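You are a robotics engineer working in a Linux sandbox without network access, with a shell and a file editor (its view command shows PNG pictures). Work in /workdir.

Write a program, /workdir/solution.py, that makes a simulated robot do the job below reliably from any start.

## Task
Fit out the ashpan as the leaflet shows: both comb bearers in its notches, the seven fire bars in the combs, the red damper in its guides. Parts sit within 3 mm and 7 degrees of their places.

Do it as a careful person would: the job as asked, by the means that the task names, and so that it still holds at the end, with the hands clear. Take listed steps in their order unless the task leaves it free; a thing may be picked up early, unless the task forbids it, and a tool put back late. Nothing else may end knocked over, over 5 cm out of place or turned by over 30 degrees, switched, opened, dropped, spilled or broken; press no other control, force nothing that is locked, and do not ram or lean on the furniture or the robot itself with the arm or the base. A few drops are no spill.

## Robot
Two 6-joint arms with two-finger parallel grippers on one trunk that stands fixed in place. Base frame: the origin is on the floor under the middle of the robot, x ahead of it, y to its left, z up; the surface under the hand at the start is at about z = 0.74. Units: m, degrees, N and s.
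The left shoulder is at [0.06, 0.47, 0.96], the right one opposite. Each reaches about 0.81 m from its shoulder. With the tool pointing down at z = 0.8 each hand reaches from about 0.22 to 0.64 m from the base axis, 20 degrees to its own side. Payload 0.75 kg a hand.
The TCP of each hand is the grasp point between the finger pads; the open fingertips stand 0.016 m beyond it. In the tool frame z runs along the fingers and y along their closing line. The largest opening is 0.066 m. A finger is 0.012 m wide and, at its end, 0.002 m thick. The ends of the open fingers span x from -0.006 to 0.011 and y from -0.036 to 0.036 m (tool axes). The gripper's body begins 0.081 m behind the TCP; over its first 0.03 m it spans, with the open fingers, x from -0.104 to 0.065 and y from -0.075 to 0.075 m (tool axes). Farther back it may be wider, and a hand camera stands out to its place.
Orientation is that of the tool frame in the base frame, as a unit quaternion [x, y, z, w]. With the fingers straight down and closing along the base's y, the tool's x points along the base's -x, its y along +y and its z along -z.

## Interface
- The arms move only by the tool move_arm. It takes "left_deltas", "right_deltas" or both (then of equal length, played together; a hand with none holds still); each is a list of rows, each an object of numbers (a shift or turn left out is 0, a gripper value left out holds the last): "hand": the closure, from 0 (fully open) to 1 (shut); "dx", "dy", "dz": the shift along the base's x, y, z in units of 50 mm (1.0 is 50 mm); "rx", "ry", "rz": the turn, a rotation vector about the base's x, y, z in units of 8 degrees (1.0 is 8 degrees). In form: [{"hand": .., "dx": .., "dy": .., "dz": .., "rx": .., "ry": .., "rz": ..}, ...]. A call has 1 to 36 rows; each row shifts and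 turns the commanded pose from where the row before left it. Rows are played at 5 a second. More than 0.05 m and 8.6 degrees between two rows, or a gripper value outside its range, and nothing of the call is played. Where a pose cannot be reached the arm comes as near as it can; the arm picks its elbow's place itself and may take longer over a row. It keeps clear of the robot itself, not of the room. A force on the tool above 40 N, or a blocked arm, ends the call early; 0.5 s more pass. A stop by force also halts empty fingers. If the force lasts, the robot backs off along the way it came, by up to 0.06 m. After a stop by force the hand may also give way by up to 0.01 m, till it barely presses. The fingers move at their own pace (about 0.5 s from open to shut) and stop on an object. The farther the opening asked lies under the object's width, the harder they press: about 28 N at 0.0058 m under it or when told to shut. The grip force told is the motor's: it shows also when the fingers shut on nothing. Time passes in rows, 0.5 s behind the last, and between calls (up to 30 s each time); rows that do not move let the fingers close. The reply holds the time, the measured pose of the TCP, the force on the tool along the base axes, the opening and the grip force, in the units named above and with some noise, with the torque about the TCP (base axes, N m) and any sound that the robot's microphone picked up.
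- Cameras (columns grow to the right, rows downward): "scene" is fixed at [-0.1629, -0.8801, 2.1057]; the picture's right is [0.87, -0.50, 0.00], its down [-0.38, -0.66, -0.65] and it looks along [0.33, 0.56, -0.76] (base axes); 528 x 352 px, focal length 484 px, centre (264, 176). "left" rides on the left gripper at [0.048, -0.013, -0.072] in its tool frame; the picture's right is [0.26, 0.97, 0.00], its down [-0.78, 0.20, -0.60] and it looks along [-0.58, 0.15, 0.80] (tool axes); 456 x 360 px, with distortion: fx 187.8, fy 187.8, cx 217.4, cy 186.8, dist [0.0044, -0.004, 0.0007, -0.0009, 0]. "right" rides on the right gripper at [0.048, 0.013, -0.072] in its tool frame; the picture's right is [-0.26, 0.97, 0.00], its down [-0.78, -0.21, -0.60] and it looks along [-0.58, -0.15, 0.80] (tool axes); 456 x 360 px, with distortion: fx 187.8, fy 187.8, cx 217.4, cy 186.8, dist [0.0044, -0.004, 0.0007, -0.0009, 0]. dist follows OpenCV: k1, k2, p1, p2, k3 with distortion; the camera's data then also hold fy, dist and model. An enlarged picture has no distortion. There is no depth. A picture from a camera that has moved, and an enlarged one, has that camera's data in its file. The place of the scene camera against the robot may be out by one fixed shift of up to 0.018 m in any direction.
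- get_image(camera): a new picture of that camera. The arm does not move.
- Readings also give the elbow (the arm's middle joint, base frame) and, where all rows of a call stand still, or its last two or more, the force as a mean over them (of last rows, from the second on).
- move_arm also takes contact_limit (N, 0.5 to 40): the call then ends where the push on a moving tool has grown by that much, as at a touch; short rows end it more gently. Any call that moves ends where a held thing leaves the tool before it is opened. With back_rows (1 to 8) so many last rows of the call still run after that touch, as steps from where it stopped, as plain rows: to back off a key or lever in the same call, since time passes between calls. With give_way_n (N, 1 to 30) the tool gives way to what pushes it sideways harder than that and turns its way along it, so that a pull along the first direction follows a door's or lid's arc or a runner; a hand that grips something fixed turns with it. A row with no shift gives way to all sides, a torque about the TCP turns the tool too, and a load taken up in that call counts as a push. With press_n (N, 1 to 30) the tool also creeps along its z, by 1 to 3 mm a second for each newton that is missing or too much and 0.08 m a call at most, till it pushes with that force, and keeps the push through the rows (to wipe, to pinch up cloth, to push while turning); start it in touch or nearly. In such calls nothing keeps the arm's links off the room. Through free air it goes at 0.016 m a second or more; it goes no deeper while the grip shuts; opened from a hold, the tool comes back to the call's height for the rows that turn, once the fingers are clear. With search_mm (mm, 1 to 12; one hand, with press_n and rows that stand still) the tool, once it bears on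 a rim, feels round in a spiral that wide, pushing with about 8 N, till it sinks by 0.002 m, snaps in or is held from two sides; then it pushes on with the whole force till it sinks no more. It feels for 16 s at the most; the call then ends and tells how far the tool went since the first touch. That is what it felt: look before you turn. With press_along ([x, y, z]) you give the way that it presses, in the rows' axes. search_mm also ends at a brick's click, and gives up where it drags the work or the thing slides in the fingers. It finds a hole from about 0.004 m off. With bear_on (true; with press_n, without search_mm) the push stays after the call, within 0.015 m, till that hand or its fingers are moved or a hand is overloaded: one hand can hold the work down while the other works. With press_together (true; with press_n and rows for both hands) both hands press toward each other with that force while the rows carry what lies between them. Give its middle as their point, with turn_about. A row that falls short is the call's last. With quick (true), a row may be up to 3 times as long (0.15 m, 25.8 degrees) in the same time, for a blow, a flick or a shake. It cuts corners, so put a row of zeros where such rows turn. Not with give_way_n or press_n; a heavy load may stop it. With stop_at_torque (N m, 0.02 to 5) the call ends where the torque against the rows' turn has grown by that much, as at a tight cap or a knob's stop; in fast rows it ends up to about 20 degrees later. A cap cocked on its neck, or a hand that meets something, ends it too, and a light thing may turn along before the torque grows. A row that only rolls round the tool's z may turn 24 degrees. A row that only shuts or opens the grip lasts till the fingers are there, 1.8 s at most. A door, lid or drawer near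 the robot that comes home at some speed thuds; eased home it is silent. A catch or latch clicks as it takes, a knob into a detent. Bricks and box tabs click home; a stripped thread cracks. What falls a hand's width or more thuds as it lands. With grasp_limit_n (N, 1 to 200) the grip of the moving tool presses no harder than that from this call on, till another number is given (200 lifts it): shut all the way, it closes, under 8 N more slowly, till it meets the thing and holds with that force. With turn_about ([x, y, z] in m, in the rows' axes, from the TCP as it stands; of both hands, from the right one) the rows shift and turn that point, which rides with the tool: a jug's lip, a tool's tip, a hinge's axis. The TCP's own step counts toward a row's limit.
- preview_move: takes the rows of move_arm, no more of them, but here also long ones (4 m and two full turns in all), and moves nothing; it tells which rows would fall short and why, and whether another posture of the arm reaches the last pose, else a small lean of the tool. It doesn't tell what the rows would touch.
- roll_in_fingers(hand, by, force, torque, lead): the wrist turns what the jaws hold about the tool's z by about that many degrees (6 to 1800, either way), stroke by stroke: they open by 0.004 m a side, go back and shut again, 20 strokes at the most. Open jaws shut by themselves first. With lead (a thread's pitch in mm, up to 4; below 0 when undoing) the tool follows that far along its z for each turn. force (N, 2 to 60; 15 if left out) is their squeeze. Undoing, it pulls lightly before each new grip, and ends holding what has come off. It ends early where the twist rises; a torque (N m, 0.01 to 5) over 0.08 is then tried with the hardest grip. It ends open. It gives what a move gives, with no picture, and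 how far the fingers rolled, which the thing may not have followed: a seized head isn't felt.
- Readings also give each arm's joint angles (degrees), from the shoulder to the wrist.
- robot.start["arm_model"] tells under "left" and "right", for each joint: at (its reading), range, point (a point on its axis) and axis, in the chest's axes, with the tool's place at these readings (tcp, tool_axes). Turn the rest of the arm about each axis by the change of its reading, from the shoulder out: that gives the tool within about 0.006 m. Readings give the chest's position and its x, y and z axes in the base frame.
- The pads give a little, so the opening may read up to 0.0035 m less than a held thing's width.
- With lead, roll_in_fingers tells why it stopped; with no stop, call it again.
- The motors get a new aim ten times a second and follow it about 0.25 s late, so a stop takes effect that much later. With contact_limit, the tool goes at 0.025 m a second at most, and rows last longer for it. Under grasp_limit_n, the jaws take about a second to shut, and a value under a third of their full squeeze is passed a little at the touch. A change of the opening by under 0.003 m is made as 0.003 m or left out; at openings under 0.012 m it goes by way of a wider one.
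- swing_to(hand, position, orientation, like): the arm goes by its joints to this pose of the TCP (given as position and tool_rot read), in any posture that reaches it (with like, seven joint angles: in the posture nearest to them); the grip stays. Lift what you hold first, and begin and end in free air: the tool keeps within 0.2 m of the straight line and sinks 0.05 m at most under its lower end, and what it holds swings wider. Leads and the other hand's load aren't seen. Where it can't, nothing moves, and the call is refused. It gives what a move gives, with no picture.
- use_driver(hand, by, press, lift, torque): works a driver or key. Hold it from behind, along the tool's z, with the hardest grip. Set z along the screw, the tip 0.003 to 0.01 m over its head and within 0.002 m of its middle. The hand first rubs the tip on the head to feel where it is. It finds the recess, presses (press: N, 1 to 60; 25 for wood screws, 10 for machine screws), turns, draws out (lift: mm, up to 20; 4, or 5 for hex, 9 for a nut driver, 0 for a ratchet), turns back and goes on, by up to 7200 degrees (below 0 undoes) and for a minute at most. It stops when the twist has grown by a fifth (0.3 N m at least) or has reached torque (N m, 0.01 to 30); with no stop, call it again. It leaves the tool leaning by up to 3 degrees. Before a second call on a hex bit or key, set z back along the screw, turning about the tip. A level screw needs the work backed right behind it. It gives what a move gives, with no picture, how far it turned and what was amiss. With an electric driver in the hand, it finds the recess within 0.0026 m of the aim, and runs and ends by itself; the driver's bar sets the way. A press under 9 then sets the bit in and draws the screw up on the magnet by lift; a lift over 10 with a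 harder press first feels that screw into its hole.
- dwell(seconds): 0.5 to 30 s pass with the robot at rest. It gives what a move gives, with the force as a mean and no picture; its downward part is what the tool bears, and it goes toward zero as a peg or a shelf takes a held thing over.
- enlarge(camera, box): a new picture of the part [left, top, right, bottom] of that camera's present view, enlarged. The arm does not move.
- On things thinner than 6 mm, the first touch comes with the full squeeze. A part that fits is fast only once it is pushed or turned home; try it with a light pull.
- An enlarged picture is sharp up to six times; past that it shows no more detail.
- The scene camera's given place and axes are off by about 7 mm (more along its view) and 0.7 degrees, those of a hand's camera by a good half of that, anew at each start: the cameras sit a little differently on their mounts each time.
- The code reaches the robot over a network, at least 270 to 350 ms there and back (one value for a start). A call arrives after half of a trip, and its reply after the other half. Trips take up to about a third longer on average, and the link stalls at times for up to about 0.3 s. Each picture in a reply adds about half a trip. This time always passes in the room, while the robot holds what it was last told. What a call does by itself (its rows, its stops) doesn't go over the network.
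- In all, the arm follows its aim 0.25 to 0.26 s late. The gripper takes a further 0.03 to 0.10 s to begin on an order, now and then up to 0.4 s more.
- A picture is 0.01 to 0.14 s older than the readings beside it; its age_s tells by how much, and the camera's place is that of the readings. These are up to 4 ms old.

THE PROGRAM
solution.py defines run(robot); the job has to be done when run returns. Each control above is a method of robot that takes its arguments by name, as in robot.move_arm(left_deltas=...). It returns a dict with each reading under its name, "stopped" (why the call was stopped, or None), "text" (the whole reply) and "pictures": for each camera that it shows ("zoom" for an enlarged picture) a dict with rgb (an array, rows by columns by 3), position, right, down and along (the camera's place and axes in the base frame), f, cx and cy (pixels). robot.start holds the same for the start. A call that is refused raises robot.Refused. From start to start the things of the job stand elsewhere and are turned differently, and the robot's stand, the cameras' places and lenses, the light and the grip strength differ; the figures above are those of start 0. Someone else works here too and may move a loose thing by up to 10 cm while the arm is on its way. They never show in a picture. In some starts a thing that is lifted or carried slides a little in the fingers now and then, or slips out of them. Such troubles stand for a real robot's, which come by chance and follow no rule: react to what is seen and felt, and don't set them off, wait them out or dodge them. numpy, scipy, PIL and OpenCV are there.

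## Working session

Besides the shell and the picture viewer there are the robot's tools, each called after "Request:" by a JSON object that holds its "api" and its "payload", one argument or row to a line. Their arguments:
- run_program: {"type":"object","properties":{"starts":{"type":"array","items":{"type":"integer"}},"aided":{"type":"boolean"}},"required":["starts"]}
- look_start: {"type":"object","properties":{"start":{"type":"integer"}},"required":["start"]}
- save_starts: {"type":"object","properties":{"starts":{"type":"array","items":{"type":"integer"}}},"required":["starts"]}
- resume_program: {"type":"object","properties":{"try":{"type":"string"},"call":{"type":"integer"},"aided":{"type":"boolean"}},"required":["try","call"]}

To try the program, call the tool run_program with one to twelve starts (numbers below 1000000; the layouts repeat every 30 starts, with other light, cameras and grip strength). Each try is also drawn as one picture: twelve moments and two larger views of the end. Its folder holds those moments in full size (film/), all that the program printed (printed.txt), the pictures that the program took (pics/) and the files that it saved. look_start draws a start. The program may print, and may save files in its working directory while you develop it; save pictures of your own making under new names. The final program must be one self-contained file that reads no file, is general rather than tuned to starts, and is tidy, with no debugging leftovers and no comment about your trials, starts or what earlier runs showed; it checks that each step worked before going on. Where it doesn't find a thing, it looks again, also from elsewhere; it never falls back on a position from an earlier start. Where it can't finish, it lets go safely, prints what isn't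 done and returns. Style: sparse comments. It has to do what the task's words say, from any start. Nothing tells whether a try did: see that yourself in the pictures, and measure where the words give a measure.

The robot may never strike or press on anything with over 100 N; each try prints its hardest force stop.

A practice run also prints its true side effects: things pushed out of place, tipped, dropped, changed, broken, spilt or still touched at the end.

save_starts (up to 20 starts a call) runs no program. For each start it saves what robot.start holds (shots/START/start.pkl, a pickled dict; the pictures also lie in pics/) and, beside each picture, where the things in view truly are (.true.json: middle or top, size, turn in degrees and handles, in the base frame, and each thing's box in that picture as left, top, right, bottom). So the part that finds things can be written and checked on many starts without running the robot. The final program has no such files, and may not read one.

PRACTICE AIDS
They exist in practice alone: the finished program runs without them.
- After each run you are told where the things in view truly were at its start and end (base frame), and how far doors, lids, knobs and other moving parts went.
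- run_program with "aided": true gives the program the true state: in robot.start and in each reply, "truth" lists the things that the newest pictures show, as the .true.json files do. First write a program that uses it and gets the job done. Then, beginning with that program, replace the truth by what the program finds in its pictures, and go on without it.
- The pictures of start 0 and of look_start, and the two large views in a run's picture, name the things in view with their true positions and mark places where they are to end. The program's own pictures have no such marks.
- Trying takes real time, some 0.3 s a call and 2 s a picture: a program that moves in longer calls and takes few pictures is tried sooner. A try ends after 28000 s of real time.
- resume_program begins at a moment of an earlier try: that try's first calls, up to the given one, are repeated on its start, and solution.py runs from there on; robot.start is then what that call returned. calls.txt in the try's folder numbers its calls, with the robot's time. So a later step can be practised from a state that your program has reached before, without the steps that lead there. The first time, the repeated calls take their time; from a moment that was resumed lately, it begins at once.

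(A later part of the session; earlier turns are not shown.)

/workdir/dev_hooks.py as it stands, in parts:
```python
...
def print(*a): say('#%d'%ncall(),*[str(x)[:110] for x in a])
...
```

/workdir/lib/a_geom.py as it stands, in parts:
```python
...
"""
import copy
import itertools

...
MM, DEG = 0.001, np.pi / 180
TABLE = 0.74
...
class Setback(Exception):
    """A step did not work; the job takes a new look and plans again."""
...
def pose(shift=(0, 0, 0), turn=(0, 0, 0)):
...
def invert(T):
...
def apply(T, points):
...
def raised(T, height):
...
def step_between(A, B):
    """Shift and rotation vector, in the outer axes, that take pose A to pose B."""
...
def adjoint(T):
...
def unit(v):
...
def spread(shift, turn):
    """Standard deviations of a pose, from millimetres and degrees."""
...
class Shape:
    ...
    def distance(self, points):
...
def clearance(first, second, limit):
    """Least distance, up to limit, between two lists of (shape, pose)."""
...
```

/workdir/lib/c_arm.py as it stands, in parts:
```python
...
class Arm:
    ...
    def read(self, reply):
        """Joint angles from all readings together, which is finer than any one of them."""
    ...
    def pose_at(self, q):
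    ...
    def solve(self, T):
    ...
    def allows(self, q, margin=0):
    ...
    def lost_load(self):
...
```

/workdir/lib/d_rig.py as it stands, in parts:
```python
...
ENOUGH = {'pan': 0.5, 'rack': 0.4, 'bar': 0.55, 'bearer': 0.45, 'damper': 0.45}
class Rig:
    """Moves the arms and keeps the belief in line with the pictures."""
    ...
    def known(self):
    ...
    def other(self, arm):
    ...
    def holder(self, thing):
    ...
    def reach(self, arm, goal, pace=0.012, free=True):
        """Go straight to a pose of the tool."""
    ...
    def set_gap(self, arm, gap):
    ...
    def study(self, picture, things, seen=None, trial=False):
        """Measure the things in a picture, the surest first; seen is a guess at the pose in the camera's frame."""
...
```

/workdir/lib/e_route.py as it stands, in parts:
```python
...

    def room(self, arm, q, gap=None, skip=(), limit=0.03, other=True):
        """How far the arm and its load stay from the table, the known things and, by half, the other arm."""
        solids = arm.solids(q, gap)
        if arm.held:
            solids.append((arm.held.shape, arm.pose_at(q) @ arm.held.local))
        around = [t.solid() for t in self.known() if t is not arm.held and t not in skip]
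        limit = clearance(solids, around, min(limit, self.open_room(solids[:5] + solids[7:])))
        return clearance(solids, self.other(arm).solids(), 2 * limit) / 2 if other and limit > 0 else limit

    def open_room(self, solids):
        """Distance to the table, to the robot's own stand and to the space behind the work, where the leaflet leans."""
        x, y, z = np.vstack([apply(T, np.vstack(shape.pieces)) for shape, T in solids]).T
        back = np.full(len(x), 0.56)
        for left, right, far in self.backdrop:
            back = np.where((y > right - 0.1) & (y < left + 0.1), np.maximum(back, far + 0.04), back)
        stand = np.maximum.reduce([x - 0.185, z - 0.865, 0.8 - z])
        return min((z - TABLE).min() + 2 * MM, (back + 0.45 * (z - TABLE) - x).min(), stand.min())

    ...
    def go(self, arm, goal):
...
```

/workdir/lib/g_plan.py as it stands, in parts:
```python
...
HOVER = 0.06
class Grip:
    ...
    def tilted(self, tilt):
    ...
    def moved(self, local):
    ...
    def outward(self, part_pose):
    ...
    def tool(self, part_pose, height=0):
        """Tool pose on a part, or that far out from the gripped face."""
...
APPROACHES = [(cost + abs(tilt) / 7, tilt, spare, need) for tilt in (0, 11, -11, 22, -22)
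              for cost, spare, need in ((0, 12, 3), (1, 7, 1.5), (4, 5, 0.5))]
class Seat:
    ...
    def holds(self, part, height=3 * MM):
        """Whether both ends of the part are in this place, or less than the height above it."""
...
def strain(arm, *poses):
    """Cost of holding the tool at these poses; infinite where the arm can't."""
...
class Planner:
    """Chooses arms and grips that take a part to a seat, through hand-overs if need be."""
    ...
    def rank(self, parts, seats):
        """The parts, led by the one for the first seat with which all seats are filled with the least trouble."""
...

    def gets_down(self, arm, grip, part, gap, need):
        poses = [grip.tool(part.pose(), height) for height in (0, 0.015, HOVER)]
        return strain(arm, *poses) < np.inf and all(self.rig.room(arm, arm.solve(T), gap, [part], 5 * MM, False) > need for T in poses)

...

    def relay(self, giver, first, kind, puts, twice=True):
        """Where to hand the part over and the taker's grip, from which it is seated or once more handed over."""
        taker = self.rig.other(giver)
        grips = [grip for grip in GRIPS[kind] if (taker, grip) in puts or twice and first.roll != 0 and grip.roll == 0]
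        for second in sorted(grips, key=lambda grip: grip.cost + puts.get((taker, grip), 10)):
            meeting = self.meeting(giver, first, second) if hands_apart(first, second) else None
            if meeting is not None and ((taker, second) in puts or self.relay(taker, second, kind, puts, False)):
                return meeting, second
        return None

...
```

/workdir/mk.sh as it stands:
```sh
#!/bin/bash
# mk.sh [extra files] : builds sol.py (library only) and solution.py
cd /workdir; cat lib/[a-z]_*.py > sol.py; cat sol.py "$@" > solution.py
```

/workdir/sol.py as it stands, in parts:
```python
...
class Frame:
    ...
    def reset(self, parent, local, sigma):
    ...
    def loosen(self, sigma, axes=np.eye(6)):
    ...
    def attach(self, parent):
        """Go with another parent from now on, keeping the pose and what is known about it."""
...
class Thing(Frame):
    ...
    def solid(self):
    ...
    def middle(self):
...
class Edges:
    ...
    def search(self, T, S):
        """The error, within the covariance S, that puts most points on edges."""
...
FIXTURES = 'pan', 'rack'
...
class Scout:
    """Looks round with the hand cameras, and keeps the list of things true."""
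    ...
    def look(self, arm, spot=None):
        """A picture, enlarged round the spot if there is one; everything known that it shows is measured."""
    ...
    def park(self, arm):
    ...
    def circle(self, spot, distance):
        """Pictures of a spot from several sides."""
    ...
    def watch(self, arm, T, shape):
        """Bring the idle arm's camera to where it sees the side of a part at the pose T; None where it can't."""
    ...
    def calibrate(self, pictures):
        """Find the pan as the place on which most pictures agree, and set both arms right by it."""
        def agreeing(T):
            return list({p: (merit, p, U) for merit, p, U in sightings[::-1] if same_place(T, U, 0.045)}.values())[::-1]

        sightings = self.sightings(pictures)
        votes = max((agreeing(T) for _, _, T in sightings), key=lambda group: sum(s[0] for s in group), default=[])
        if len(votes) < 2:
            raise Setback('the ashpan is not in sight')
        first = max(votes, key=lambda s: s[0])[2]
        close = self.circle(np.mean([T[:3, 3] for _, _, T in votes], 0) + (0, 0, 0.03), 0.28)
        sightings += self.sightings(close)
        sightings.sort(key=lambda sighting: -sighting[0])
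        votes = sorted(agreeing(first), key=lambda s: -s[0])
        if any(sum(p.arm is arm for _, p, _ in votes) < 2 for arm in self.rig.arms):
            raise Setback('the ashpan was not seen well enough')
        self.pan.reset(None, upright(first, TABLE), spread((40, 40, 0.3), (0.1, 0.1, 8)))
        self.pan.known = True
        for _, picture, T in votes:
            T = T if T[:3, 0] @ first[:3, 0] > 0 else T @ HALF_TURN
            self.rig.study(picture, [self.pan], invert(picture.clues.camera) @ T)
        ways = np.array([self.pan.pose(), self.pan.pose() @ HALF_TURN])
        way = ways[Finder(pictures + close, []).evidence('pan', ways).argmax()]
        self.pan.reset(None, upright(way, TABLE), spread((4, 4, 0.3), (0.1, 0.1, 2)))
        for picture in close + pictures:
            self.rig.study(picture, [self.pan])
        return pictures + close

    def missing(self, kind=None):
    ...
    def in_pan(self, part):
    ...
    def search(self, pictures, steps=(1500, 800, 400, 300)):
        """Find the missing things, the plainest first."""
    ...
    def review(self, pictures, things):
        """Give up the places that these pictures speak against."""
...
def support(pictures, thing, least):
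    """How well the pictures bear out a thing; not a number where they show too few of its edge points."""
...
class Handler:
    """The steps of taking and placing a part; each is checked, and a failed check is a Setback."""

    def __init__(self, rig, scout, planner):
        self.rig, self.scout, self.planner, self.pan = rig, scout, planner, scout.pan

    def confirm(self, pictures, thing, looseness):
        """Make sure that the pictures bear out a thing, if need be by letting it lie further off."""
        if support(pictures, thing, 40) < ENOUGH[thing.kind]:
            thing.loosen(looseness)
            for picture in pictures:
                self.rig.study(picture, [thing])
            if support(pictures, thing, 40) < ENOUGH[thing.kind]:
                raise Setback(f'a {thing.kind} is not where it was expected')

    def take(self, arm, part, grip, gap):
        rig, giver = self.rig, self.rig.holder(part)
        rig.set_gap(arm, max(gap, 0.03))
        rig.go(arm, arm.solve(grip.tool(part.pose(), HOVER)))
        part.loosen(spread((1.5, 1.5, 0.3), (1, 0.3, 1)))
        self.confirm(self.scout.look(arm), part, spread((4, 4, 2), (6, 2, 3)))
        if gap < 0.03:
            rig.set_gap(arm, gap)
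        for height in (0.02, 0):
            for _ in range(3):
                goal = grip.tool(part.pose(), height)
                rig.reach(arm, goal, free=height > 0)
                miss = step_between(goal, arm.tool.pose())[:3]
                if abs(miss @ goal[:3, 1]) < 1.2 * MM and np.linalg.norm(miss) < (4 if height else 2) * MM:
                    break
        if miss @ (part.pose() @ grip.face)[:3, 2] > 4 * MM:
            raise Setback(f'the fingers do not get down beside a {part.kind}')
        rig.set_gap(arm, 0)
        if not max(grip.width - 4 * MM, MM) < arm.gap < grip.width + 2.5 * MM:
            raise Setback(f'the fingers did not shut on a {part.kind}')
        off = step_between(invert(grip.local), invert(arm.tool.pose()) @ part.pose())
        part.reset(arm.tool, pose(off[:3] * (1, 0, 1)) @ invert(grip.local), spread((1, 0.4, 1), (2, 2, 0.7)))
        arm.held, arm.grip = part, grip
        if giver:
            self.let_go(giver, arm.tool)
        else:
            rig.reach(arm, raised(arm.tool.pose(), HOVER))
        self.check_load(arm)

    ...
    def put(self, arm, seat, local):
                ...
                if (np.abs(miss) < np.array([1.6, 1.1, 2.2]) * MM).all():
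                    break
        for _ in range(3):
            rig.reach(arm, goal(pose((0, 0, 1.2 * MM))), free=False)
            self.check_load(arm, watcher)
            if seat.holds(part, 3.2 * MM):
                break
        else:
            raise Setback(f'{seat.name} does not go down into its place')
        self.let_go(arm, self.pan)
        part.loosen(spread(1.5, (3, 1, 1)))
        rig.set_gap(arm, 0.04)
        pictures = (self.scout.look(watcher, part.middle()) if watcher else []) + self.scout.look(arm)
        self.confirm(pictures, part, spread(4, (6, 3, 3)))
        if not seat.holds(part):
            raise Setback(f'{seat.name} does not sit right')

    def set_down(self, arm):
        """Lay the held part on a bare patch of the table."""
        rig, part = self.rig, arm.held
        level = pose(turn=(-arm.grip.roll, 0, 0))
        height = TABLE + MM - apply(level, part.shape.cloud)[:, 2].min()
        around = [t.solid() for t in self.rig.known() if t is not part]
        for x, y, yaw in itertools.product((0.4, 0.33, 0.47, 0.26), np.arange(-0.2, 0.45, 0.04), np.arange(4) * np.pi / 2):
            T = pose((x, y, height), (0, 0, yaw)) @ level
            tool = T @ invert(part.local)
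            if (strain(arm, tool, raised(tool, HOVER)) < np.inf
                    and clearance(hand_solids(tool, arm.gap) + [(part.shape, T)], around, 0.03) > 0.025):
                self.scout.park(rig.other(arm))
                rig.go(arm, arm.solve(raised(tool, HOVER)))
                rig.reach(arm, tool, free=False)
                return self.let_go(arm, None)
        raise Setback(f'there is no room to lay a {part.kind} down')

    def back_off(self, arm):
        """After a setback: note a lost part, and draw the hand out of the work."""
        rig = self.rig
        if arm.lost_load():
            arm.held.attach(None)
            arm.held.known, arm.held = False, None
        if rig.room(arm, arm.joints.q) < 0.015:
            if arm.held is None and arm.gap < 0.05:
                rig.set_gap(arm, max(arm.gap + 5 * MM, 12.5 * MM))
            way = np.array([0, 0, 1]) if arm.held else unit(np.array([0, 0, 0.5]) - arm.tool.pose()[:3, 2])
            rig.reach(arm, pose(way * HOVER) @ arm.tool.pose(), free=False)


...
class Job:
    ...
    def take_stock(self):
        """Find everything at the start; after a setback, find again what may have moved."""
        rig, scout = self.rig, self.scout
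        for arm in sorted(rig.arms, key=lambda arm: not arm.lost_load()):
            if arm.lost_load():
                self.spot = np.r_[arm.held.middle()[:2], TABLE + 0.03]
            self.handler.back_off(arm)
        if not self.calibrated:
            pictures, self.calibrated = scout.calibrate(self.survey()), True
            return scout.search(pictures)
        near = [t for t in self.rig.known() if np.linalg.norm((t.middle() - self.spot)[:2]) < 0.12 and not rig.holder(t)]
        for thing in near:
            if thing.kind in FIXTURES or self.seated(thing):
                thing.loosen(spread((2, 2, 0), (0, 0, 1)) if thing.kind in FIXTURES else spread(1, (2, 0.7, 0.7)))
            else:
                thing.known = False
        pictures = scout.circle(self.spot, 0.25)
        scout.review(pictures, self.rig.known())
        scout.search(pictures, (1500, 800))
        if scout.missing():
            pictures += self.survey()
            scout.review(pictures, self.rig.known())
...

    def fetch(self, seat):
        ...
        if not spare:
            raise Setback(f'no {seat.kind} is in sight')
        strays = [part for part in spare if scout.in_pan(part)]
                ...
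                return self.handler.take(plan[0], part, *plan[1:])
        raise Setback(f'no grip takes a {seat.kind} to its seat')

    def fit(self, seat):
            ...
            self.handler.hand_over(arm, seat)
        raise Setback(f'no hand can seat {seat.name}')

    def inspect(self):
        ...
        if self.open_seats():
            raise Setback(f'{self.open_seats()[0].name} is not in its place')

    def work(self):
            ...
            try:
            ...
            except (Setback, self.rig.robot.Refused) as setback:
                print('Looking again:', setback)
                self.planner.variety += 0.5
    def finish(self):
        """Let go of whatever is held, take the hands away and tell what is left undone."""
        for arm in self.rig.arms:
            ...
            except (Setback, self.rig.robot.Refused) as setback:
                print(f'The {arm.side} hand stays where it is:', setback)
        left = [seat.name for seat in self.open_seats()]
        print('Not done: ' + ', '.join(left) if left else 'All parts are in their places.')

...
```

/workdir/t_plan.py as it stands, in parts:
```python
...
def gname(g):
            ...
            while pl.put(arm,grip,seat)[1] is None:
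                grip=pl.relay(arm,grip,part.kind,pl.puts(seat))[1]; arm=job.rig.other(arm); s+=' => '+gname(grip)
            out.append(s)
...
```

```bash
cd /workdir && python - <<'E'
p='lib/e_route.py'; s=open(p).read()
a=s.index("    def room("); b=s.index("    def open_room")
s=s[:a]+'''    def clear(self, solids, but, limit):
        """How far an arm's solids stay from the table and from all known things but one."""
        around = [thing.solid() for thing in self.known() if thing is not but]
        return clearance(solids, around, min(limit, self.open_room(solids[:5] + solids[7:])))

    def room(self, arm, q):
        """How clear the arm and its load stay; the other arm counts at half its distance."""
        solids = arm.solids(q) + ([(arm.held.shape, arm.pose_at(q) @ arm.held.local)] if arm.held else [])
        limit = self.clear(solids, arm.held, 0.03)
        return clearance(solids, self.other(arm).solids(), 2 * limit) / 2 if limit > 0 else limit

'''+s[b:]
open(p,'w').write(s)

p='lib/g_plan.py'; s=open(p).read()
a=s.index("    def gets_down("); b=s.index("    def relay(")
s=s[:a]+'''    def gets_down(self, arm, grip, part, T, spare=12, need=3):
        """Whether the open hand gets to its grip on the part, were that at T."""
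        poses = [grip.tool(T, height) for height in (0, 0.015, HOVER)]
        return strain(arm, *poses) < np.inf and all(
            self.rig.clear(arm.solids(arm.solve(U), grip.width + spare * MM), part, (need + 1) * MM) > need * MM for U in poses)

    def pick(self, part, seat):
        """Arm, grip and opening for taking a part on its way to the seat, or None."""
        picks, puts, onward = self.picks(part), self.puts(seat), {}
        options = [(cost + puts.get(key, 8) + way[0], key, way[1:]) for key, cost in picks.items() for way in APPROACHES
                   if key[1].roll == 0 or way[1] == 0]
        for _, key, (tilt, spare, need) in sorted(options, key=lambda option: option[0]):
            arm, grip = key[0], key[1].tilted(tilt)
            if onward.get(key, True) and self.gets_down(arm, grip, part, part.pose(), spare, need):
                onward[key] = key in puts or self.depot(*key, part, puts) is not None or self.relay(*key, part.kind, puts)
                if onward[key]:
                    return arm, grip, grip.width + spare * MM
        return None

    def depot(self, arm, grip, part, puts=None):
        """A bare patch of the table for a held part; given puts, one where it stands and can be taken by one of them."""
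        if puts is not None and (grip.roll != 0 or part.kind == 'damper'):
            return None
        level, options = pose(turn=(-grip.roll, 0, 0)), []
        height = TABLE - apply(level, part.shape.cloud)[:, 2].min()
        around = [thing.solid() for thing in self.rig.known() if thing is not part]
        takers = sorted(puts, key=lambda key: puts[key] + key[1].cost)[:8] if puts is not None else [(arm, grip)]
        for x, y, yaw in itertools.product((0.26, 0.3, 0.35, 0.42, 0.49), np.arange(-0.2, 0.4, 0.04), np.arange(12) * 30 * DEG):
            T = pose((x, y, height), (0, 0, yaw)) @ level
            cost = strain(arm, grip.tool(T))
            if cost < np.inf and clearance([(part.shape, T)], around, 0.03) > 0.025:
                options += [(cost + strain(a, g.tool(T)) + g.cost + abs(y), T, a, g) for a, g in takers]
        for cost, T, taker, second in sorted(options, key=lambda option: option[0]):
            if cost < np.inf and self.gets_down(arm, grip, part, T, 12, 6) and self.gets_down(taker, second, part, T, 12, 6):
                return T
        return None

'''+s[b:]
open(p,'w').write(s)
E
cat > lib/j_job.py <<'E'


# ---------------------------------------------------------------- handling parts

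class Handler:
    """The steps of taking and placing a part; each is checked, and a failed check is a Setback."""

    def __init__(self, rig, scout, planner):
        self.rig, self.scout, self.planner, self.pan = rig, scout, planner, scout.pan

    def confirm(self, pictures, thing, looseness):
        """Make sure that the pictures bear out a thing, if need be by letting it lie further off."""
        if support(pictures, thing, 40) < ENOUGH[thing.kind]:
            thing.loosen(looseness)
            for picture in pictures:
                self.rig.study(picture, [thing])
            if support(pictures, thing, 40) < ENOUGH[thing.kind]:
                raise Setback(f'a {thing.kind} is not where it was expected')

    def take(self, arm, part, grip, gap):
        rig, giver = self.rig, self.rig.holder(part)
        rig.set_gap(arm, max(gap, 0.03))
        rig.go(arm, arm.solve(grip.tool(part.pose(), HOVER)))
        part.loosen(spread((1.5, 1.5, 0.3), (1, 0.3, 1)))
        self.confirm([self.scout.look(arm)], part, spread((4, 4, 2), (6, 2, 3)))
        if gap < 0.03:
            rig.set_gap(arm, gap)
        for height in (0.02, 0):
            for _ in range(3):
                goal = grip.tool(part.pose(), height)
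                rig.reach(arm, goal, free=height > 0)
                miss = step_between(goal, arm.tool.pose())[:3]
                if miss @ grip.outward(part.pose()) > 5 * MM:
                    raise Setback(f'the fingers do not get down beside a {part.kind}')
                if abs(miss @ goal[:3, 1]) < 1.2 * MM and np.linalg.norm(miss) < (4 if height else 2) * MM:
                    break
        rig.set_gap(arm, 0)
        straight = grip.tilted(0)
        if not max(straight.width - 4 * MM, MM) < arm.gap < grip.width + 2.5 * MM:
            raise Setback(f'the fingers did not shut on a {part.kind}')
        off = step_between(invert(grip.local), invert(arm.tool.pose()) @ part.pose())
        part.reset(arm.tool, pose(off[:3] * (1, 0, 1)) @ invert(straight.local), spread((1, 0.4, 1), (2, 2, 0.7)))
        arm.held, arm.grip = part, straight
        if giver:
            self.let_go(giver, arm.tool)
        else:
            rig.reach(arm, raised(arm.tool.pose(), HOVER))
        self.check_load(arm)

    def let_go(self, arm, parent):
        part, arm.held = arm.held, None
        part.attach(parent)
        self.rig.set_gap(arm, max(arm.gap + 6 * MM, 12.5 * MM))
        self.rig.reach(arm, pose(arm.grip.outward(part.pose()) * HOVER) @ arm.tool.pose(), pace=0.02)

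    def both_views(self, arm, watcher, part):
        return ([self.scout.look(watcher, part.middle())] if watcher else []) + [self.scout.look(arm)]

    def check_load(self, arm, watcher=None):
        """Measure how the part lies in the fingers, since it may slide or swing there."""
        part = arm.held
        part.loosen(spread((1.2, 0.1, 1.5), (0.5, 2, 0.2)), adjoint(arm.grip.pinch))
        pictures = self.both_views(arm, watcher, part)
        if any(support([picture], part, 60) < ENOUGH[part.kind] for picture in pictures):
            self.find_swing(arm, pictures)
        self.confirm(pictures, part, spread((4, 1, 4), (4, 5, 2)))
        arm.grip = arm.grip.moved(invert(part.local))
        return pictures

    def find_swing(self, arm, pictures):
        """Try the held part at all angles about the line through the pads, and keep the best."""
        part, pinch, options = arm.held, arm.grip.pinch, []
        before = part.local
        part.loosen(spread((2, 0.2, 2), (1.5, 3, 0.5)), adjoint(pinch))
        for angle in np.arange(-12, 13) * 6 * DEG:
            part.local = before @ pinch @ pose(turn=(0, angle, 0)) @ invert(pinch)
            for picture in pictures:
                self.rig.study(picture, [part], trial=True)
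            values, counts = np.array([picture.support.get(part, (0, 0)) for picture in pictures]).T
            options.append(((values - 0.4) @ counts ** 0.5 - 2 * abs(angle), part.local))
        part.local = max(options, key=lambda option: option[0])[1]
        for picture in pictures:
            self.rig.study(picture, [part])

    def pass_on(self, giver, seat):
        """Get the part into a better grip: by way of the table where it stands there, else from hand to hand."""
        rig, part, puts = self.rig, giver.held, self.planner.puts(seat)
        depot = self.planner.depot(giver, giver.grip, part, puts)
        relay = self.planner.relay(giver, giver.grip, part.kind, puts) if depot is None else None
        if relay is None:
            return self.set_down(giver, depot)
        meeting, grip = relay
        self.scout.park(rig.other(giver))
        rig.go(giver, giver.solve(meeting @ invert(part.local)))
        self.check_load(giver)
        self.take(rig.other(giver), part, grip, grip.width + 0.012)

    def lower(self, arm, T, free):
        """Bring the held part to a pose, straight."""
        goal = T @ invert(arm.held.local)
        if not arm.allows(arm.solve(goal), -5 * DEG):
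            raise Setback(f'the {arm.held.kind} has shifted too far in the fingers')
        self.rig.reach(arm, goal, free=free)
        if arm.tool.pose()[2, 3] > goal[2, 3] + 9 * MM:
            raise Setback(f'something is in the way of the {arm.held.kind}')

    def hover(self, arm, above, T):
        """Hold the part above the pose T, with the other hand's camera on it where that can be."""
        rig, part = self.rig, arm.held
        self.scout.park(rig.other(arm))
        rig.go(arm, arm.solve(above @ invert(part.local)))
        return self.scout.watch(rig.other(arm), T, part.shape)

    def put(self, arm, seat, local):
        part = arm.held
        watcher = self.hover(arm, self.pan.pose() @ seat.hover @ local, self.pan.pose() @ seat.stops[0] @ local)
        self.pan.loosen(spread((1, 1, 0), (0, 0, 0.5)))
        self.confirm(self.check_load(arm, watcher), self.pan, spread((5, 5, 0), (0, 0, 3)))
        for stop in seat.stops:
            for _ in range(4):
                self.lower(arm, self.pan.pose() @ stop @ local, stop is seat.stops[0])
                self.check_load(arm, watcher)
                miss = step_between(self.pan.pose() @ stop @ local, part.pose())
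                if (np.abs(miss[:3] @ part.pose()[:3, :3]) < np.array([1.8, 1.2, 2.5]) * MM).all() and (np.abs(miss[3:]) < 2.5 * DEG).all():
                    break
        for _ in range(3):
            self.lower(arm, raised(self.pan.pose() @ local, MM), False)
            self.check_load(arm, watcher)
            if seat.holds(part, 5 * MM):
                break
        else:
            raise Setback(f'{seat.name} does not go down into its place')
        self.let_go(arm, self.pan)
        part.reset(self.pan, local, spread(1.5, (3, 1, 1)))
        self.rig.set_gap(arm, 0.04)
        self.confirm(self.both_views(arm, watcher, part), part, spread(4, (6, 3, 3)))
        if not seat.holds(part):
            raise Setback(f'{seat.name} does not sit right')

    def set_down(self, arm, T=None):
        """Put the held part on the table; one that hangs askew is turned back as its low end touches."""
        part = arm.held
        if T is None:
            T = self.planner.depot(arm, arm.grip, part)
        if T is not None:
            self.check_load(arm, self.hover(arm, raised(T, HOVER), raised(T, HOVER)))
            for height in (0.012, 0):
                self.lower(arm, raised(T, height), height > 0)
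        else:
            self.lay_down(arm)
            return
        self.let_go(arm, None)

    def lay_down(self, arm):
        """Lower the hand to a bare patch as if the part lay as it was taken, and let go there."""
        rig, grip = self.rig, arm.grip.tilted(0)
        T = self.planner.depot(arm, grip, arm.held)
        if T is None:
            raise Setback(f'there is no room to lay a {arm.held.kind} down')
        self.scout.park(rig.other(arm))
        rig.go(arm, arm.solve(grip.tool(T, 2 * HOVER)))
        with contextlib.suppress(Setback):
            rig.reach(arm, grip.tool(T, 2 * MM), free=False)
        if arm.held:
            arm.held.local = invert(grip.local)
            self.let_go(arm, None)

    def back_off(self, arm):
        """After a setback: note a lost part, and draw the hand out of the work."""
        rig = self.rig
        if arm.lost_load():
            arm.held.attach(None)
            arm.held.known, arm.held = False, None
        if rig.room(arm, arm.joints.q) < 0.015:
            if arm.held is None and arm.gap < 0.05:
                rig.set_gap(arm, max(arm.gap + 5 * MM, 12.5 * MM))
            way = np.array([0, 0, 1]) if arm.held else unit(np.array([0, 0, 0.5]) - arm.tool.pose()[:3, 2])
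            rig.reach(arm, pose(way * HOVER) @ arm.tool.pose(), free=False)


# ---------------------------------------------------------------- the job

class Job:
    MOST_SETBACKS, MOST_IN_A_ROW = 25, 8

    def __init__(self, robot):
        self.rig = Rig(robot)
        self.scout = Scout(self.rig)
        self.planner = Planner(self.rig, self.scout.pan)
        self.handler = Handler(self.rig, self.scout, self.planner)
        self.calibrated, self.spot, self.surveys = False, None, 0

    def seated(self, part):
        return not self.rig.holder(part) and any(seat.holds(part) for seat in self.scout.seats)

    def open_seats(self):
        parts = [part for part in self.rig.known() if not self.rig.holder(part)]
        return [seat for seat in self.scout.seats if not any(map(seat.holds, parts))]

    def survey(self):
        self.surveys += 1
        return self.scout.survey((0, 25, -25)[(self.surveys - 1) % 3])

    def take_stock(self):
        """Find everything at the start; after a setback, find again what may have moved."""
        rig, scout = self.rig, self.scout
        for arm in sorted(rig.arms, key=lambda arm: not arm.lost_load()):
            if arm.lost_load():
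                self.spot = np.r_[arm.held.middle()[:2], TABLE + 0.03]
            self.handler.back_off(arm)
        if not self.calibrated:
            pictures, self.calibrated = scout.calibrate(self.survey()), True
            return scout.search(pictures)
        near = [t for t in rig.known() if np.linalg.norm((t.middle() - self.spot)[:2]) < 0.12 and not rig.holder(t)]
        for thing in near:
            thing.loosen(spread((1.5, 1.5, 0), (0, 0, 0.7)) if thing.kind in FIXTURES else spread(1, (2, 0.7, 0.7)))
        pictures = scout.circle(self.spot, 0.25)
        for thing in near:
            thing.known = thing.kind in FIXTURES or self.seated(thing) or support(pictures, thing, 200) > ENOUGH[thing.kind] + 0.25
        scout.review(pictures, rig.known())
        scout.search(pictures, (1500, 800))
        if scout.missing():
            pictures += self.survey()
            scout.review(pictures, rig.known())
            scout.search(pictures)

    def fetch(self, seat):
        scout = self.scout
        spare = [part for part in self.rig.known() if part.kind == seat.kind and not self.seated(part)]
        if not spare:
            raise Setback(f'no {seat.kind} is in sight')
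        strays = [part for part in spare if scout.in_pan(part)]
        for part in self.planner.rank(strays or spare, [s for s in self.open_seats() if s.kind == seat.kind]):
            self.spot, plan = part.middle(), self.planner.pick(part, seat)
            if plan:
                scout.park(self.rig.other(plan[0]))
                return self.handler.take(plan[0], part, *plan[1:])
        raise Setback(f'no grip takes a {seat.kind} to its seat')

    def fit(self, seat):
        if not self.scout.pan.known:
            raise Setback('the ashpan is not in sight')
        for _ in range(8):
            arm = next((arm for arm in self.rig.arms if arm.held), None)
            if arm is None:
                self.fetch(seat)
            elif arm.held.kind != seat.kind or any(t.kind not in FIXTURES and self.scout.in_pan(t) and not self.seated(t)
                                                   for t in self.rig.known() if t is not arm.held):
                self.handler.set_down(arm)
            else:
                local = self.planner.put(arm, arm.grip, seat)[1]
                if local is not None:
                    self.spot = self.scout.pan.middle()
                    return self.handler.put(arm, seat, local)
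                self.handler.pass_on(arm, seat)
        raise Setback(f'no hand can seat {seat.name}')

    def inspect(self):
        scout = self.scout
        parts = [part for part in self.rig.known() if self.seated(part)]
        for part in parts:
            part.loosen(spread(1, (1.5, 0.5, 0.5)))
        scout.review(scout.circle(scout.pan.middle(), 0.25), parts)
        if self.open_seats():
            raise Setback(f'{self.open_seats()[0].name} is not in its place')

    def work(self):
        in_a_row = 0
        for _ in range(self.MOST_SETBACKS):
            try:
                self.take_stock()
                while self.open_seats():
                    self.fit(self.open_seats()[0])
                    in_a_row = self.planner.variety = 0
                return self.inspect()
            except (Setback, self.rig.robot.Refused) as setback:
                print('Looking again:', setback)
                in_a_row += 1
                self.planner.variety = in_a_row - 1
                if in_a_row == self.MOST_IN_A_ROW:
                    return

    def finish(self):
        """Let go of whatever is held, take the hands away and tell what is left undone."""
        for arm in self.rig.arms:
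            try:
                self.handler.back_off(arm)
                if arm.held:
                    self.handler.lay_down(arm)
                self.scout.park(arm)
            except (Setback, self.rig.robot.Refused) as setback:
                print(f'The {arm.side} hand stays where it is:', setback)
        left = [seat.name for seat in self.open_seats()]
        print('Not done: ' + ', '.join(left) if left else 'All parts are in their places.')


def run(robot):
    job = Job(robot)
    try:
        job.work()
    finally:
        job.finish()
E
python - <<'E'
p='/workdir/lib/a_geom.py'; s=open(p).read()
s=s.replace("import copy\n","import contextlib\nimport copy\n",1); open(p,'w').write(s)
p='/workdir/lib/j_job.py'; s=open(p).read()
a=s.index("    def set_down("); b=s.index("    def lay_down")
s=s[:a]+'''    def set_down(self, arm, T=None):
        """Stand the held part on the table, at T if that is given."""
        T = self.planner.depot(arm, arm.grip, arm.held) if T is None else T
        if T is None:
            return self.lay_down(arm)
        self.check_load(arm, self.hover(arm, raised(T, HOVER), raised(T, HOVER)))
        for height in (0.012, 0):
            self.lower(arm, raised(T, height), height > 0)
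        self.let_go(arm, None)

'''+s[b:]
s=s.replace('"""Lower the hand to a bare patch as if the part lay as it was taken, and let go there."""','"""Lower the hand to a bare patch and let go; a part that hangs askew is turned back as its low end touches."""')
open(p,'w').write(s)
s=open('/workdir/t_plan.py').read()
s=s.replace('''                grip=pl.relay(''','''                T=pl.depot(arm,grip,part,pl.puts(seat))
                if T is not None:
                    part.reset(None,T,np.zeros(6)); arm,grip,gap=pl.pick(part,seat); s+=' -table(%.2f %.2f)-> %s %s'%(*T[:2,3],arm.side[0],gname(grip)); grip=grip.tilted(0); continue
                grip=pl.relay(''')
open('/workdir/t_plan.py','w').write(s)
E
./mk.sh; (python t_plan.py "[2,3,8,10,11,14,15]" > v/p1.txt 2>&1 &) ; python t_plan.py "[17,18,20,24,25,27,29]" > v/p2.txt 2>&1; sleep 15; cat v/p1.txt v/p2.txt | sed 's/ o0 l15//g; s/ o0 / /g' | cut -c1-260
```

```text
2 7s r | r o-10 l15 t11 -table(0.26 -0.08)-> l o-32 l28 | l | l | l l28 | l l28 | l l40 g7 | r | r | r
3 10s r o-21 l28 -table(0.26 0.08)-> l | r | l l28 t-11 | l l28 | l | l | l | r l28 | r | r r0' o-36 l28 => o-8 l40
8 68s FAIL [ 0.45 -0.19] picks 138 puts 0 | FAIL [ 0.52 -0.25] picks 118 puts 180 | r o-15 l40 => o-28 l40 | l l28 | l l28 | l l28 | l l28 | l l28 | l l28 | FAIL [ 0.45 -0.22] picks 67 puts 0
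10 11s r l0 | r o-21 l28 -table(0.49 0.00)-> l l28 | l | l | r | r | l | l | l | r
11 6s r o-21 l28 | r o-10 l0 -table(0.30 -0.08)-> l o-10 l28 | l | l | l | l | l l28 | r l28 | r l28 | r
14 9s r -table(0.26 -0.04)-> l l28 | r o-21 l15 t11 | r | r | l l28 | l l28 | l | l | l | r r0' o-36 l28 => o-8 l40
15 10s r l-28 | r o-21 l28 | l l0 | l l0 | r o-28 l0 -table(0.26 0.04)-> l | l | l | l | l l28 | r o8 l-28
17 7s r o-10 l15 t-11 | r l0 g7 -table(0.30 -0.08)-> l o-10 l28 | l | l | l | l l28 | l l28 | r | r | r
18 73s r o-21 l28 | r -table(0.26 -0.08)-> l o-10 l28 | l l28 | l l40 g7 | l -table(0.26 0.24)-> l o-15 l40 | FAIL [ 0.45 -0.17] picks 60 puts 0 | FAIL [ 0.45 -0.14] picks 55 puts 0 | FAIL [0.45 0.2 ] picks 64 puts 0 | FAIL [0.38 0.31] picks 52 puts 0 | r l28
20 9s r | r o-10 l15 t11 -table(0.26 0.04)-> l | l l0 | l | l | l | l | r | r | r
24 16s r o-10 l28 => r0' o32 l-40 | r o-21 l15 t22 | l | l | l | l | l | r l28 | l | r r0' o-36 l28 => o-8 l40
25 12s r o-21 l28 | r | r | l o15 l28 | l l28 | l | l | l | FAIL [ 0.37 -0.1 ] picks 63 puts 106 | r o-8 l28
27 7s r o-21 l28 | r | r | r | l -table(0.26 0.04)-> r | l -table(0.26 0.04)-> r | l l40 | l l28 | l l28 | r o-8 l40
29 8s r | r o-10 l15 t11 -table(0.30 0.00)-> l | l | l | l | l | l | r l28 | r | r
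```

```bash
cd /workdir && ls && wc -l lib/* && cat mk.sh && cat dev_hooks.py && cat devlog.py
```

```text
an1.py
an2.py
an3.py
an4.py
an5.py
an6.py
an7.py
ba2.pkl
cal1.pkl
cal1.py
cal2.py
chk1.py
dev_ba.py
dev_ba2.py
dev_ba3.py
dev_cad.py
dev_hooks.py
dev_rect.py
dev_truth.py
devlog.py
ex.sh
fing1.py
fing2.py
hand_ov.py
layouts.py
lib
mk.sh
mkstates.py
mktruth.py
mont.py
old020
old021_lib
old_j_job.py
ov.py
pics
plot.py
replay.py
runs
shots
sol.py
solution.py
src
st
start0
t_col.py
t_cover.py
t_ekf.py
t_find.py
t_find2.py
t_find3.py
t_map.py
t_pan.py
t_plan.py
t_put.py
t_why.py
tools_layouts.py
v
x_first.py
x_second.py
x_servo.py
x_servo2.py
x_servo3.py
x_servo4.py
x_stock.py
x_survey.py
x_zoom.py
  211 lib/a_geom.py
  246 lib/b_belief.py
  179 lib/c_arm.py
  119 lib/d_rig.py
   56 lib/e_route.py
  215 lib/f_find.py
  191 lib/g_plan.py
  184 lib/h_scout.py
  298 lib/j_job.py
 1699 total
#!/bin/bash
# mk.sh [extra files] : builds sol.py (library only) and solution.py
cd /workdir; cat lib/[a-z]_*.py > sol.py; cat sol.py "$@" > solution.py

import builtins, time, resource
VERB=open('verbose.txt','w')
def say(*a):
    builtins.print(*a); builtins.print('!!',*a,file=VERB,flush=True)
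def note(*a,**k): builtins.print(*a,file=VERB,flush=True)
STATE={'job':None}
def ncall(): return len(STATE['job'].rig.robot.log)-1
def print(*a): say('#%d'%ncall(),*[str(x)[:110] for x in a])
KINDS={'ashpan':'pan','comb bearer':'bearer','fire bar':'bar','damper slide':'damper'}
def draw(pic,rig,scale=1.3):
    im=cv2.resize((pic.rgb*np.where(pic.free,1,.75)[:,:,None]).astype(np.uint8),None,fx=scale,fy=scale,interpolation=cv2.INTER_CUBIC)
    now,pic.arm.joints.q=pic.arm.joints.q,pic.q
    for t in rig.things:
        if t.known:
            e=rig.edges(pic,t); col=(0,255,0) if pic.support.get(t,(0,))[0]>=ENOUGH[t.kind] else (255,0,255)
            for u in pic.project(apply(invert(pic.arm.camera.pose())@t.pose(),e.points))*scale: im[int(u[1]),int(u[0])]=col
    pic.arm.joints.q=now
    return im
def name_of(t): return t.kind[:3]+str(STATE['job'].rig.things.index(t))
def hook(cls,name,after,before=None):
    f=getattr(cls,name)
    def g(self,*a,**k):
        if before: before(self,*a,**k)
        out=f(self,*a,**k)
        if after: after(self,out,*a,**k)
        return out
    setattr(cls,name,g)
hook(Job,'__init__',lambda j,o,r: STATE.update(job=j))
def keep(pic,rig):
    NOTES.append(('look',pic.n,cv2.imencode('.jpg',draw(pic,rig)[:,:,::-1],[1,90])[1].tobytes(),[(t.kind,t.pose(),t.known) for t in rig.things]))
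hook(Rig,'snap',lambda r,pic,*a: setattr(pic,'n',ncall()))
def after_look(sc,pics,arm,*a,**k):
    for pic in pics:
        if sc.known(): keep(pic,sc.rig)
        note('  #%d look'%pic.n,arm.side[0]+'z'*(pic.zoom-1),' '.join('%s:%.2f'%(name_of(t),s[0]) for t,s in pic.support.items()))
    held=[a for a in sc.rig.arms if a.held]
    if held: h=held[0]; note('      held off',step_between(invert(h.grip.local),h.held.local)/spread(1,1),'doubt',h.held.doubt(h.tool)/spread(1,1))
hook(Scout,'look',after_look)
def rpy(T): return Rotation.from_matrix(T[:3,:3]).as_euler('xyz',degrees=True).round()
def after_adopt(sc,new,finder,kinds,least):
    for t in new: note('  adopt',least,name_of(t),(t.middle()/MM).round(),rpy(t.pose()))
hook(Scout,'adopt',after_adopt)
def after_search(sc,o,pics,*a):
    note('  searched; missing',[t.kind for t in sc.missing()],'cpu %.0f'%time.process_time(),'mem',resource.getrusage(0).ru_maxrss//1000)
    for p in pics[1:24:2]: keep(p,sc.rig)
hook(Scout,'search',after_search)
def before_review(sc,pics,things):
    note('  review',' '.join('%s:%.2f'%(name_of(t),support(pics,t,200)) for t in things))
hook(Scout,'review',None,before_review)
def after_reach(rig,o,arm,goal,*a,**k):
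    r=rig.robot.log[-1][2]; note('  #%d reach'%ncall(),arm.side[0],'z %.1f'%((goal[2,3]-TABLE)/MM),'miss',step_between(goal,arm.tool.pose())[:3]/MM,'F',np.array(r[arm.side+'_contact_force']),'gap %.1f'%(arm.gap/MM))
hook(Rig,'reach',after_reach)
def after_gap(rig,out,arm,gap):
    r=rig.robot.log[-1][2]; note('  #%d gap'%ncall(),arm.side[0],'%.1f -> %.1f'%(gap/MM,arm.gap/MM),r[arm.side+'_grasp_force'],'t',r['time'])
hook(Rig,'set_gap',after_gap)
def gname(g):
    T=invert(g.face)@g.local@pose(TIP); z=T[:3,2]; s=np.sign(-T[0,0])
    return 'r%.0f o%.0f l%.0f'%(g.roll/DEG,-T[0,3]*s/MM,np.degrees(np.arcsin(-z[0]*s)))
hook(Handler,'take',None,lambda h,arm,part,grip,gap: note('TAKE #%d'%ncall(),name_of(part),arm.side,gname(grip),'gap %.0f'%(gap/MM),(part.middle()/MM).round(),rpy(part.pose())))
def seat_err(p,seat): return min((step_between(np.eye(4),invert(seat.pan.pose()@l@pose(p.shape.middle))@p.pose()@pose(p.shape.middle))/spread(1,1) for l in seat.locals),key=lambda v:np.abs(v[3:]).sum())
def before_put(h,arm,seat,local): STATE['put']=arm.held,seat; note('PUT #%d'%ncall(),seat.name,arm.side)
def after_put(h,out,arm,seat,local):
    p=STATE.pop('put')[0]; note('  SEATED',seat.name,seat_err(p,seat),'doubt',p.doubt(seat.pan)/spread(1,1))
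hook(Handler,'put',after_put,before_put)
hook(Handler,'check_load',lambda h,o,arm,*a: 'put' in STATE and note('      to seat',seat_err(*STATE['put'])))
hook(Scout,'watch',lambda sc,o,arm,T,shape: note('  watch',o and (unit(apply(T,shape.middle)-arm.camera.pose()[:3,3])@T[:3,:3],round(np.linalg.norm(apply(T,shape.middle)-arm.camera.pose()[:3,3]),2))))
def after_finish(job,o):
    for seat in job.scout.seats:
        e=[seat_err(p,seat) for p in job.scout.known() if p.kind==seat.kind]
        if e: note('FINAL',seat.name,min(e,key=lambda v:np.abs(v[:3]).sum()))
    note('cpu %.0f'%time.process_time(),'mem',resource.getrusage(0).ru_maxrss//1000)
hook(Job,'finish',after_finish)


import pickle, time, traceback
np.set_printoptions(precision=2, suppress=True, linewidth=200)
class Spy:
    def __init__(s, robot):
        s.r, s.start, s.Refused, s.log = robot, robot.start, robot.Refused, [('start', {}, robot.start)]
    def __getattr__(s, name):
        def call(**k):
            try: out = getattr(s.r, name)(**k)
            except s.r.Refused as e:
                s.log.append((name, k, ('refused', str(e)))); print('REFUSED', name, e); raise
            keep = dict(out)
            if out.get('pictures'):
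                keep['pictures'] = {c: {**p, 'rgb': cv2.imencode('.png', p['rgb'], [cv2.IMWRITE_PNG_COMPRESSION, 1])[1].tobytes()} for c, p in out['pictures'].items()}
            s.log.append((name, k, keep)); return out
        return call
NOTES = []
_run = run
def run(robot):
    spy = Spy(robot)
    try: _run(spy)
    except Exception: traceback.print_exc()
    finally:
        if getattr(robot, 'replay', False) is not True: pickle.dump((spy.log, NOTES), open('log.pkl', 'wb'))
```

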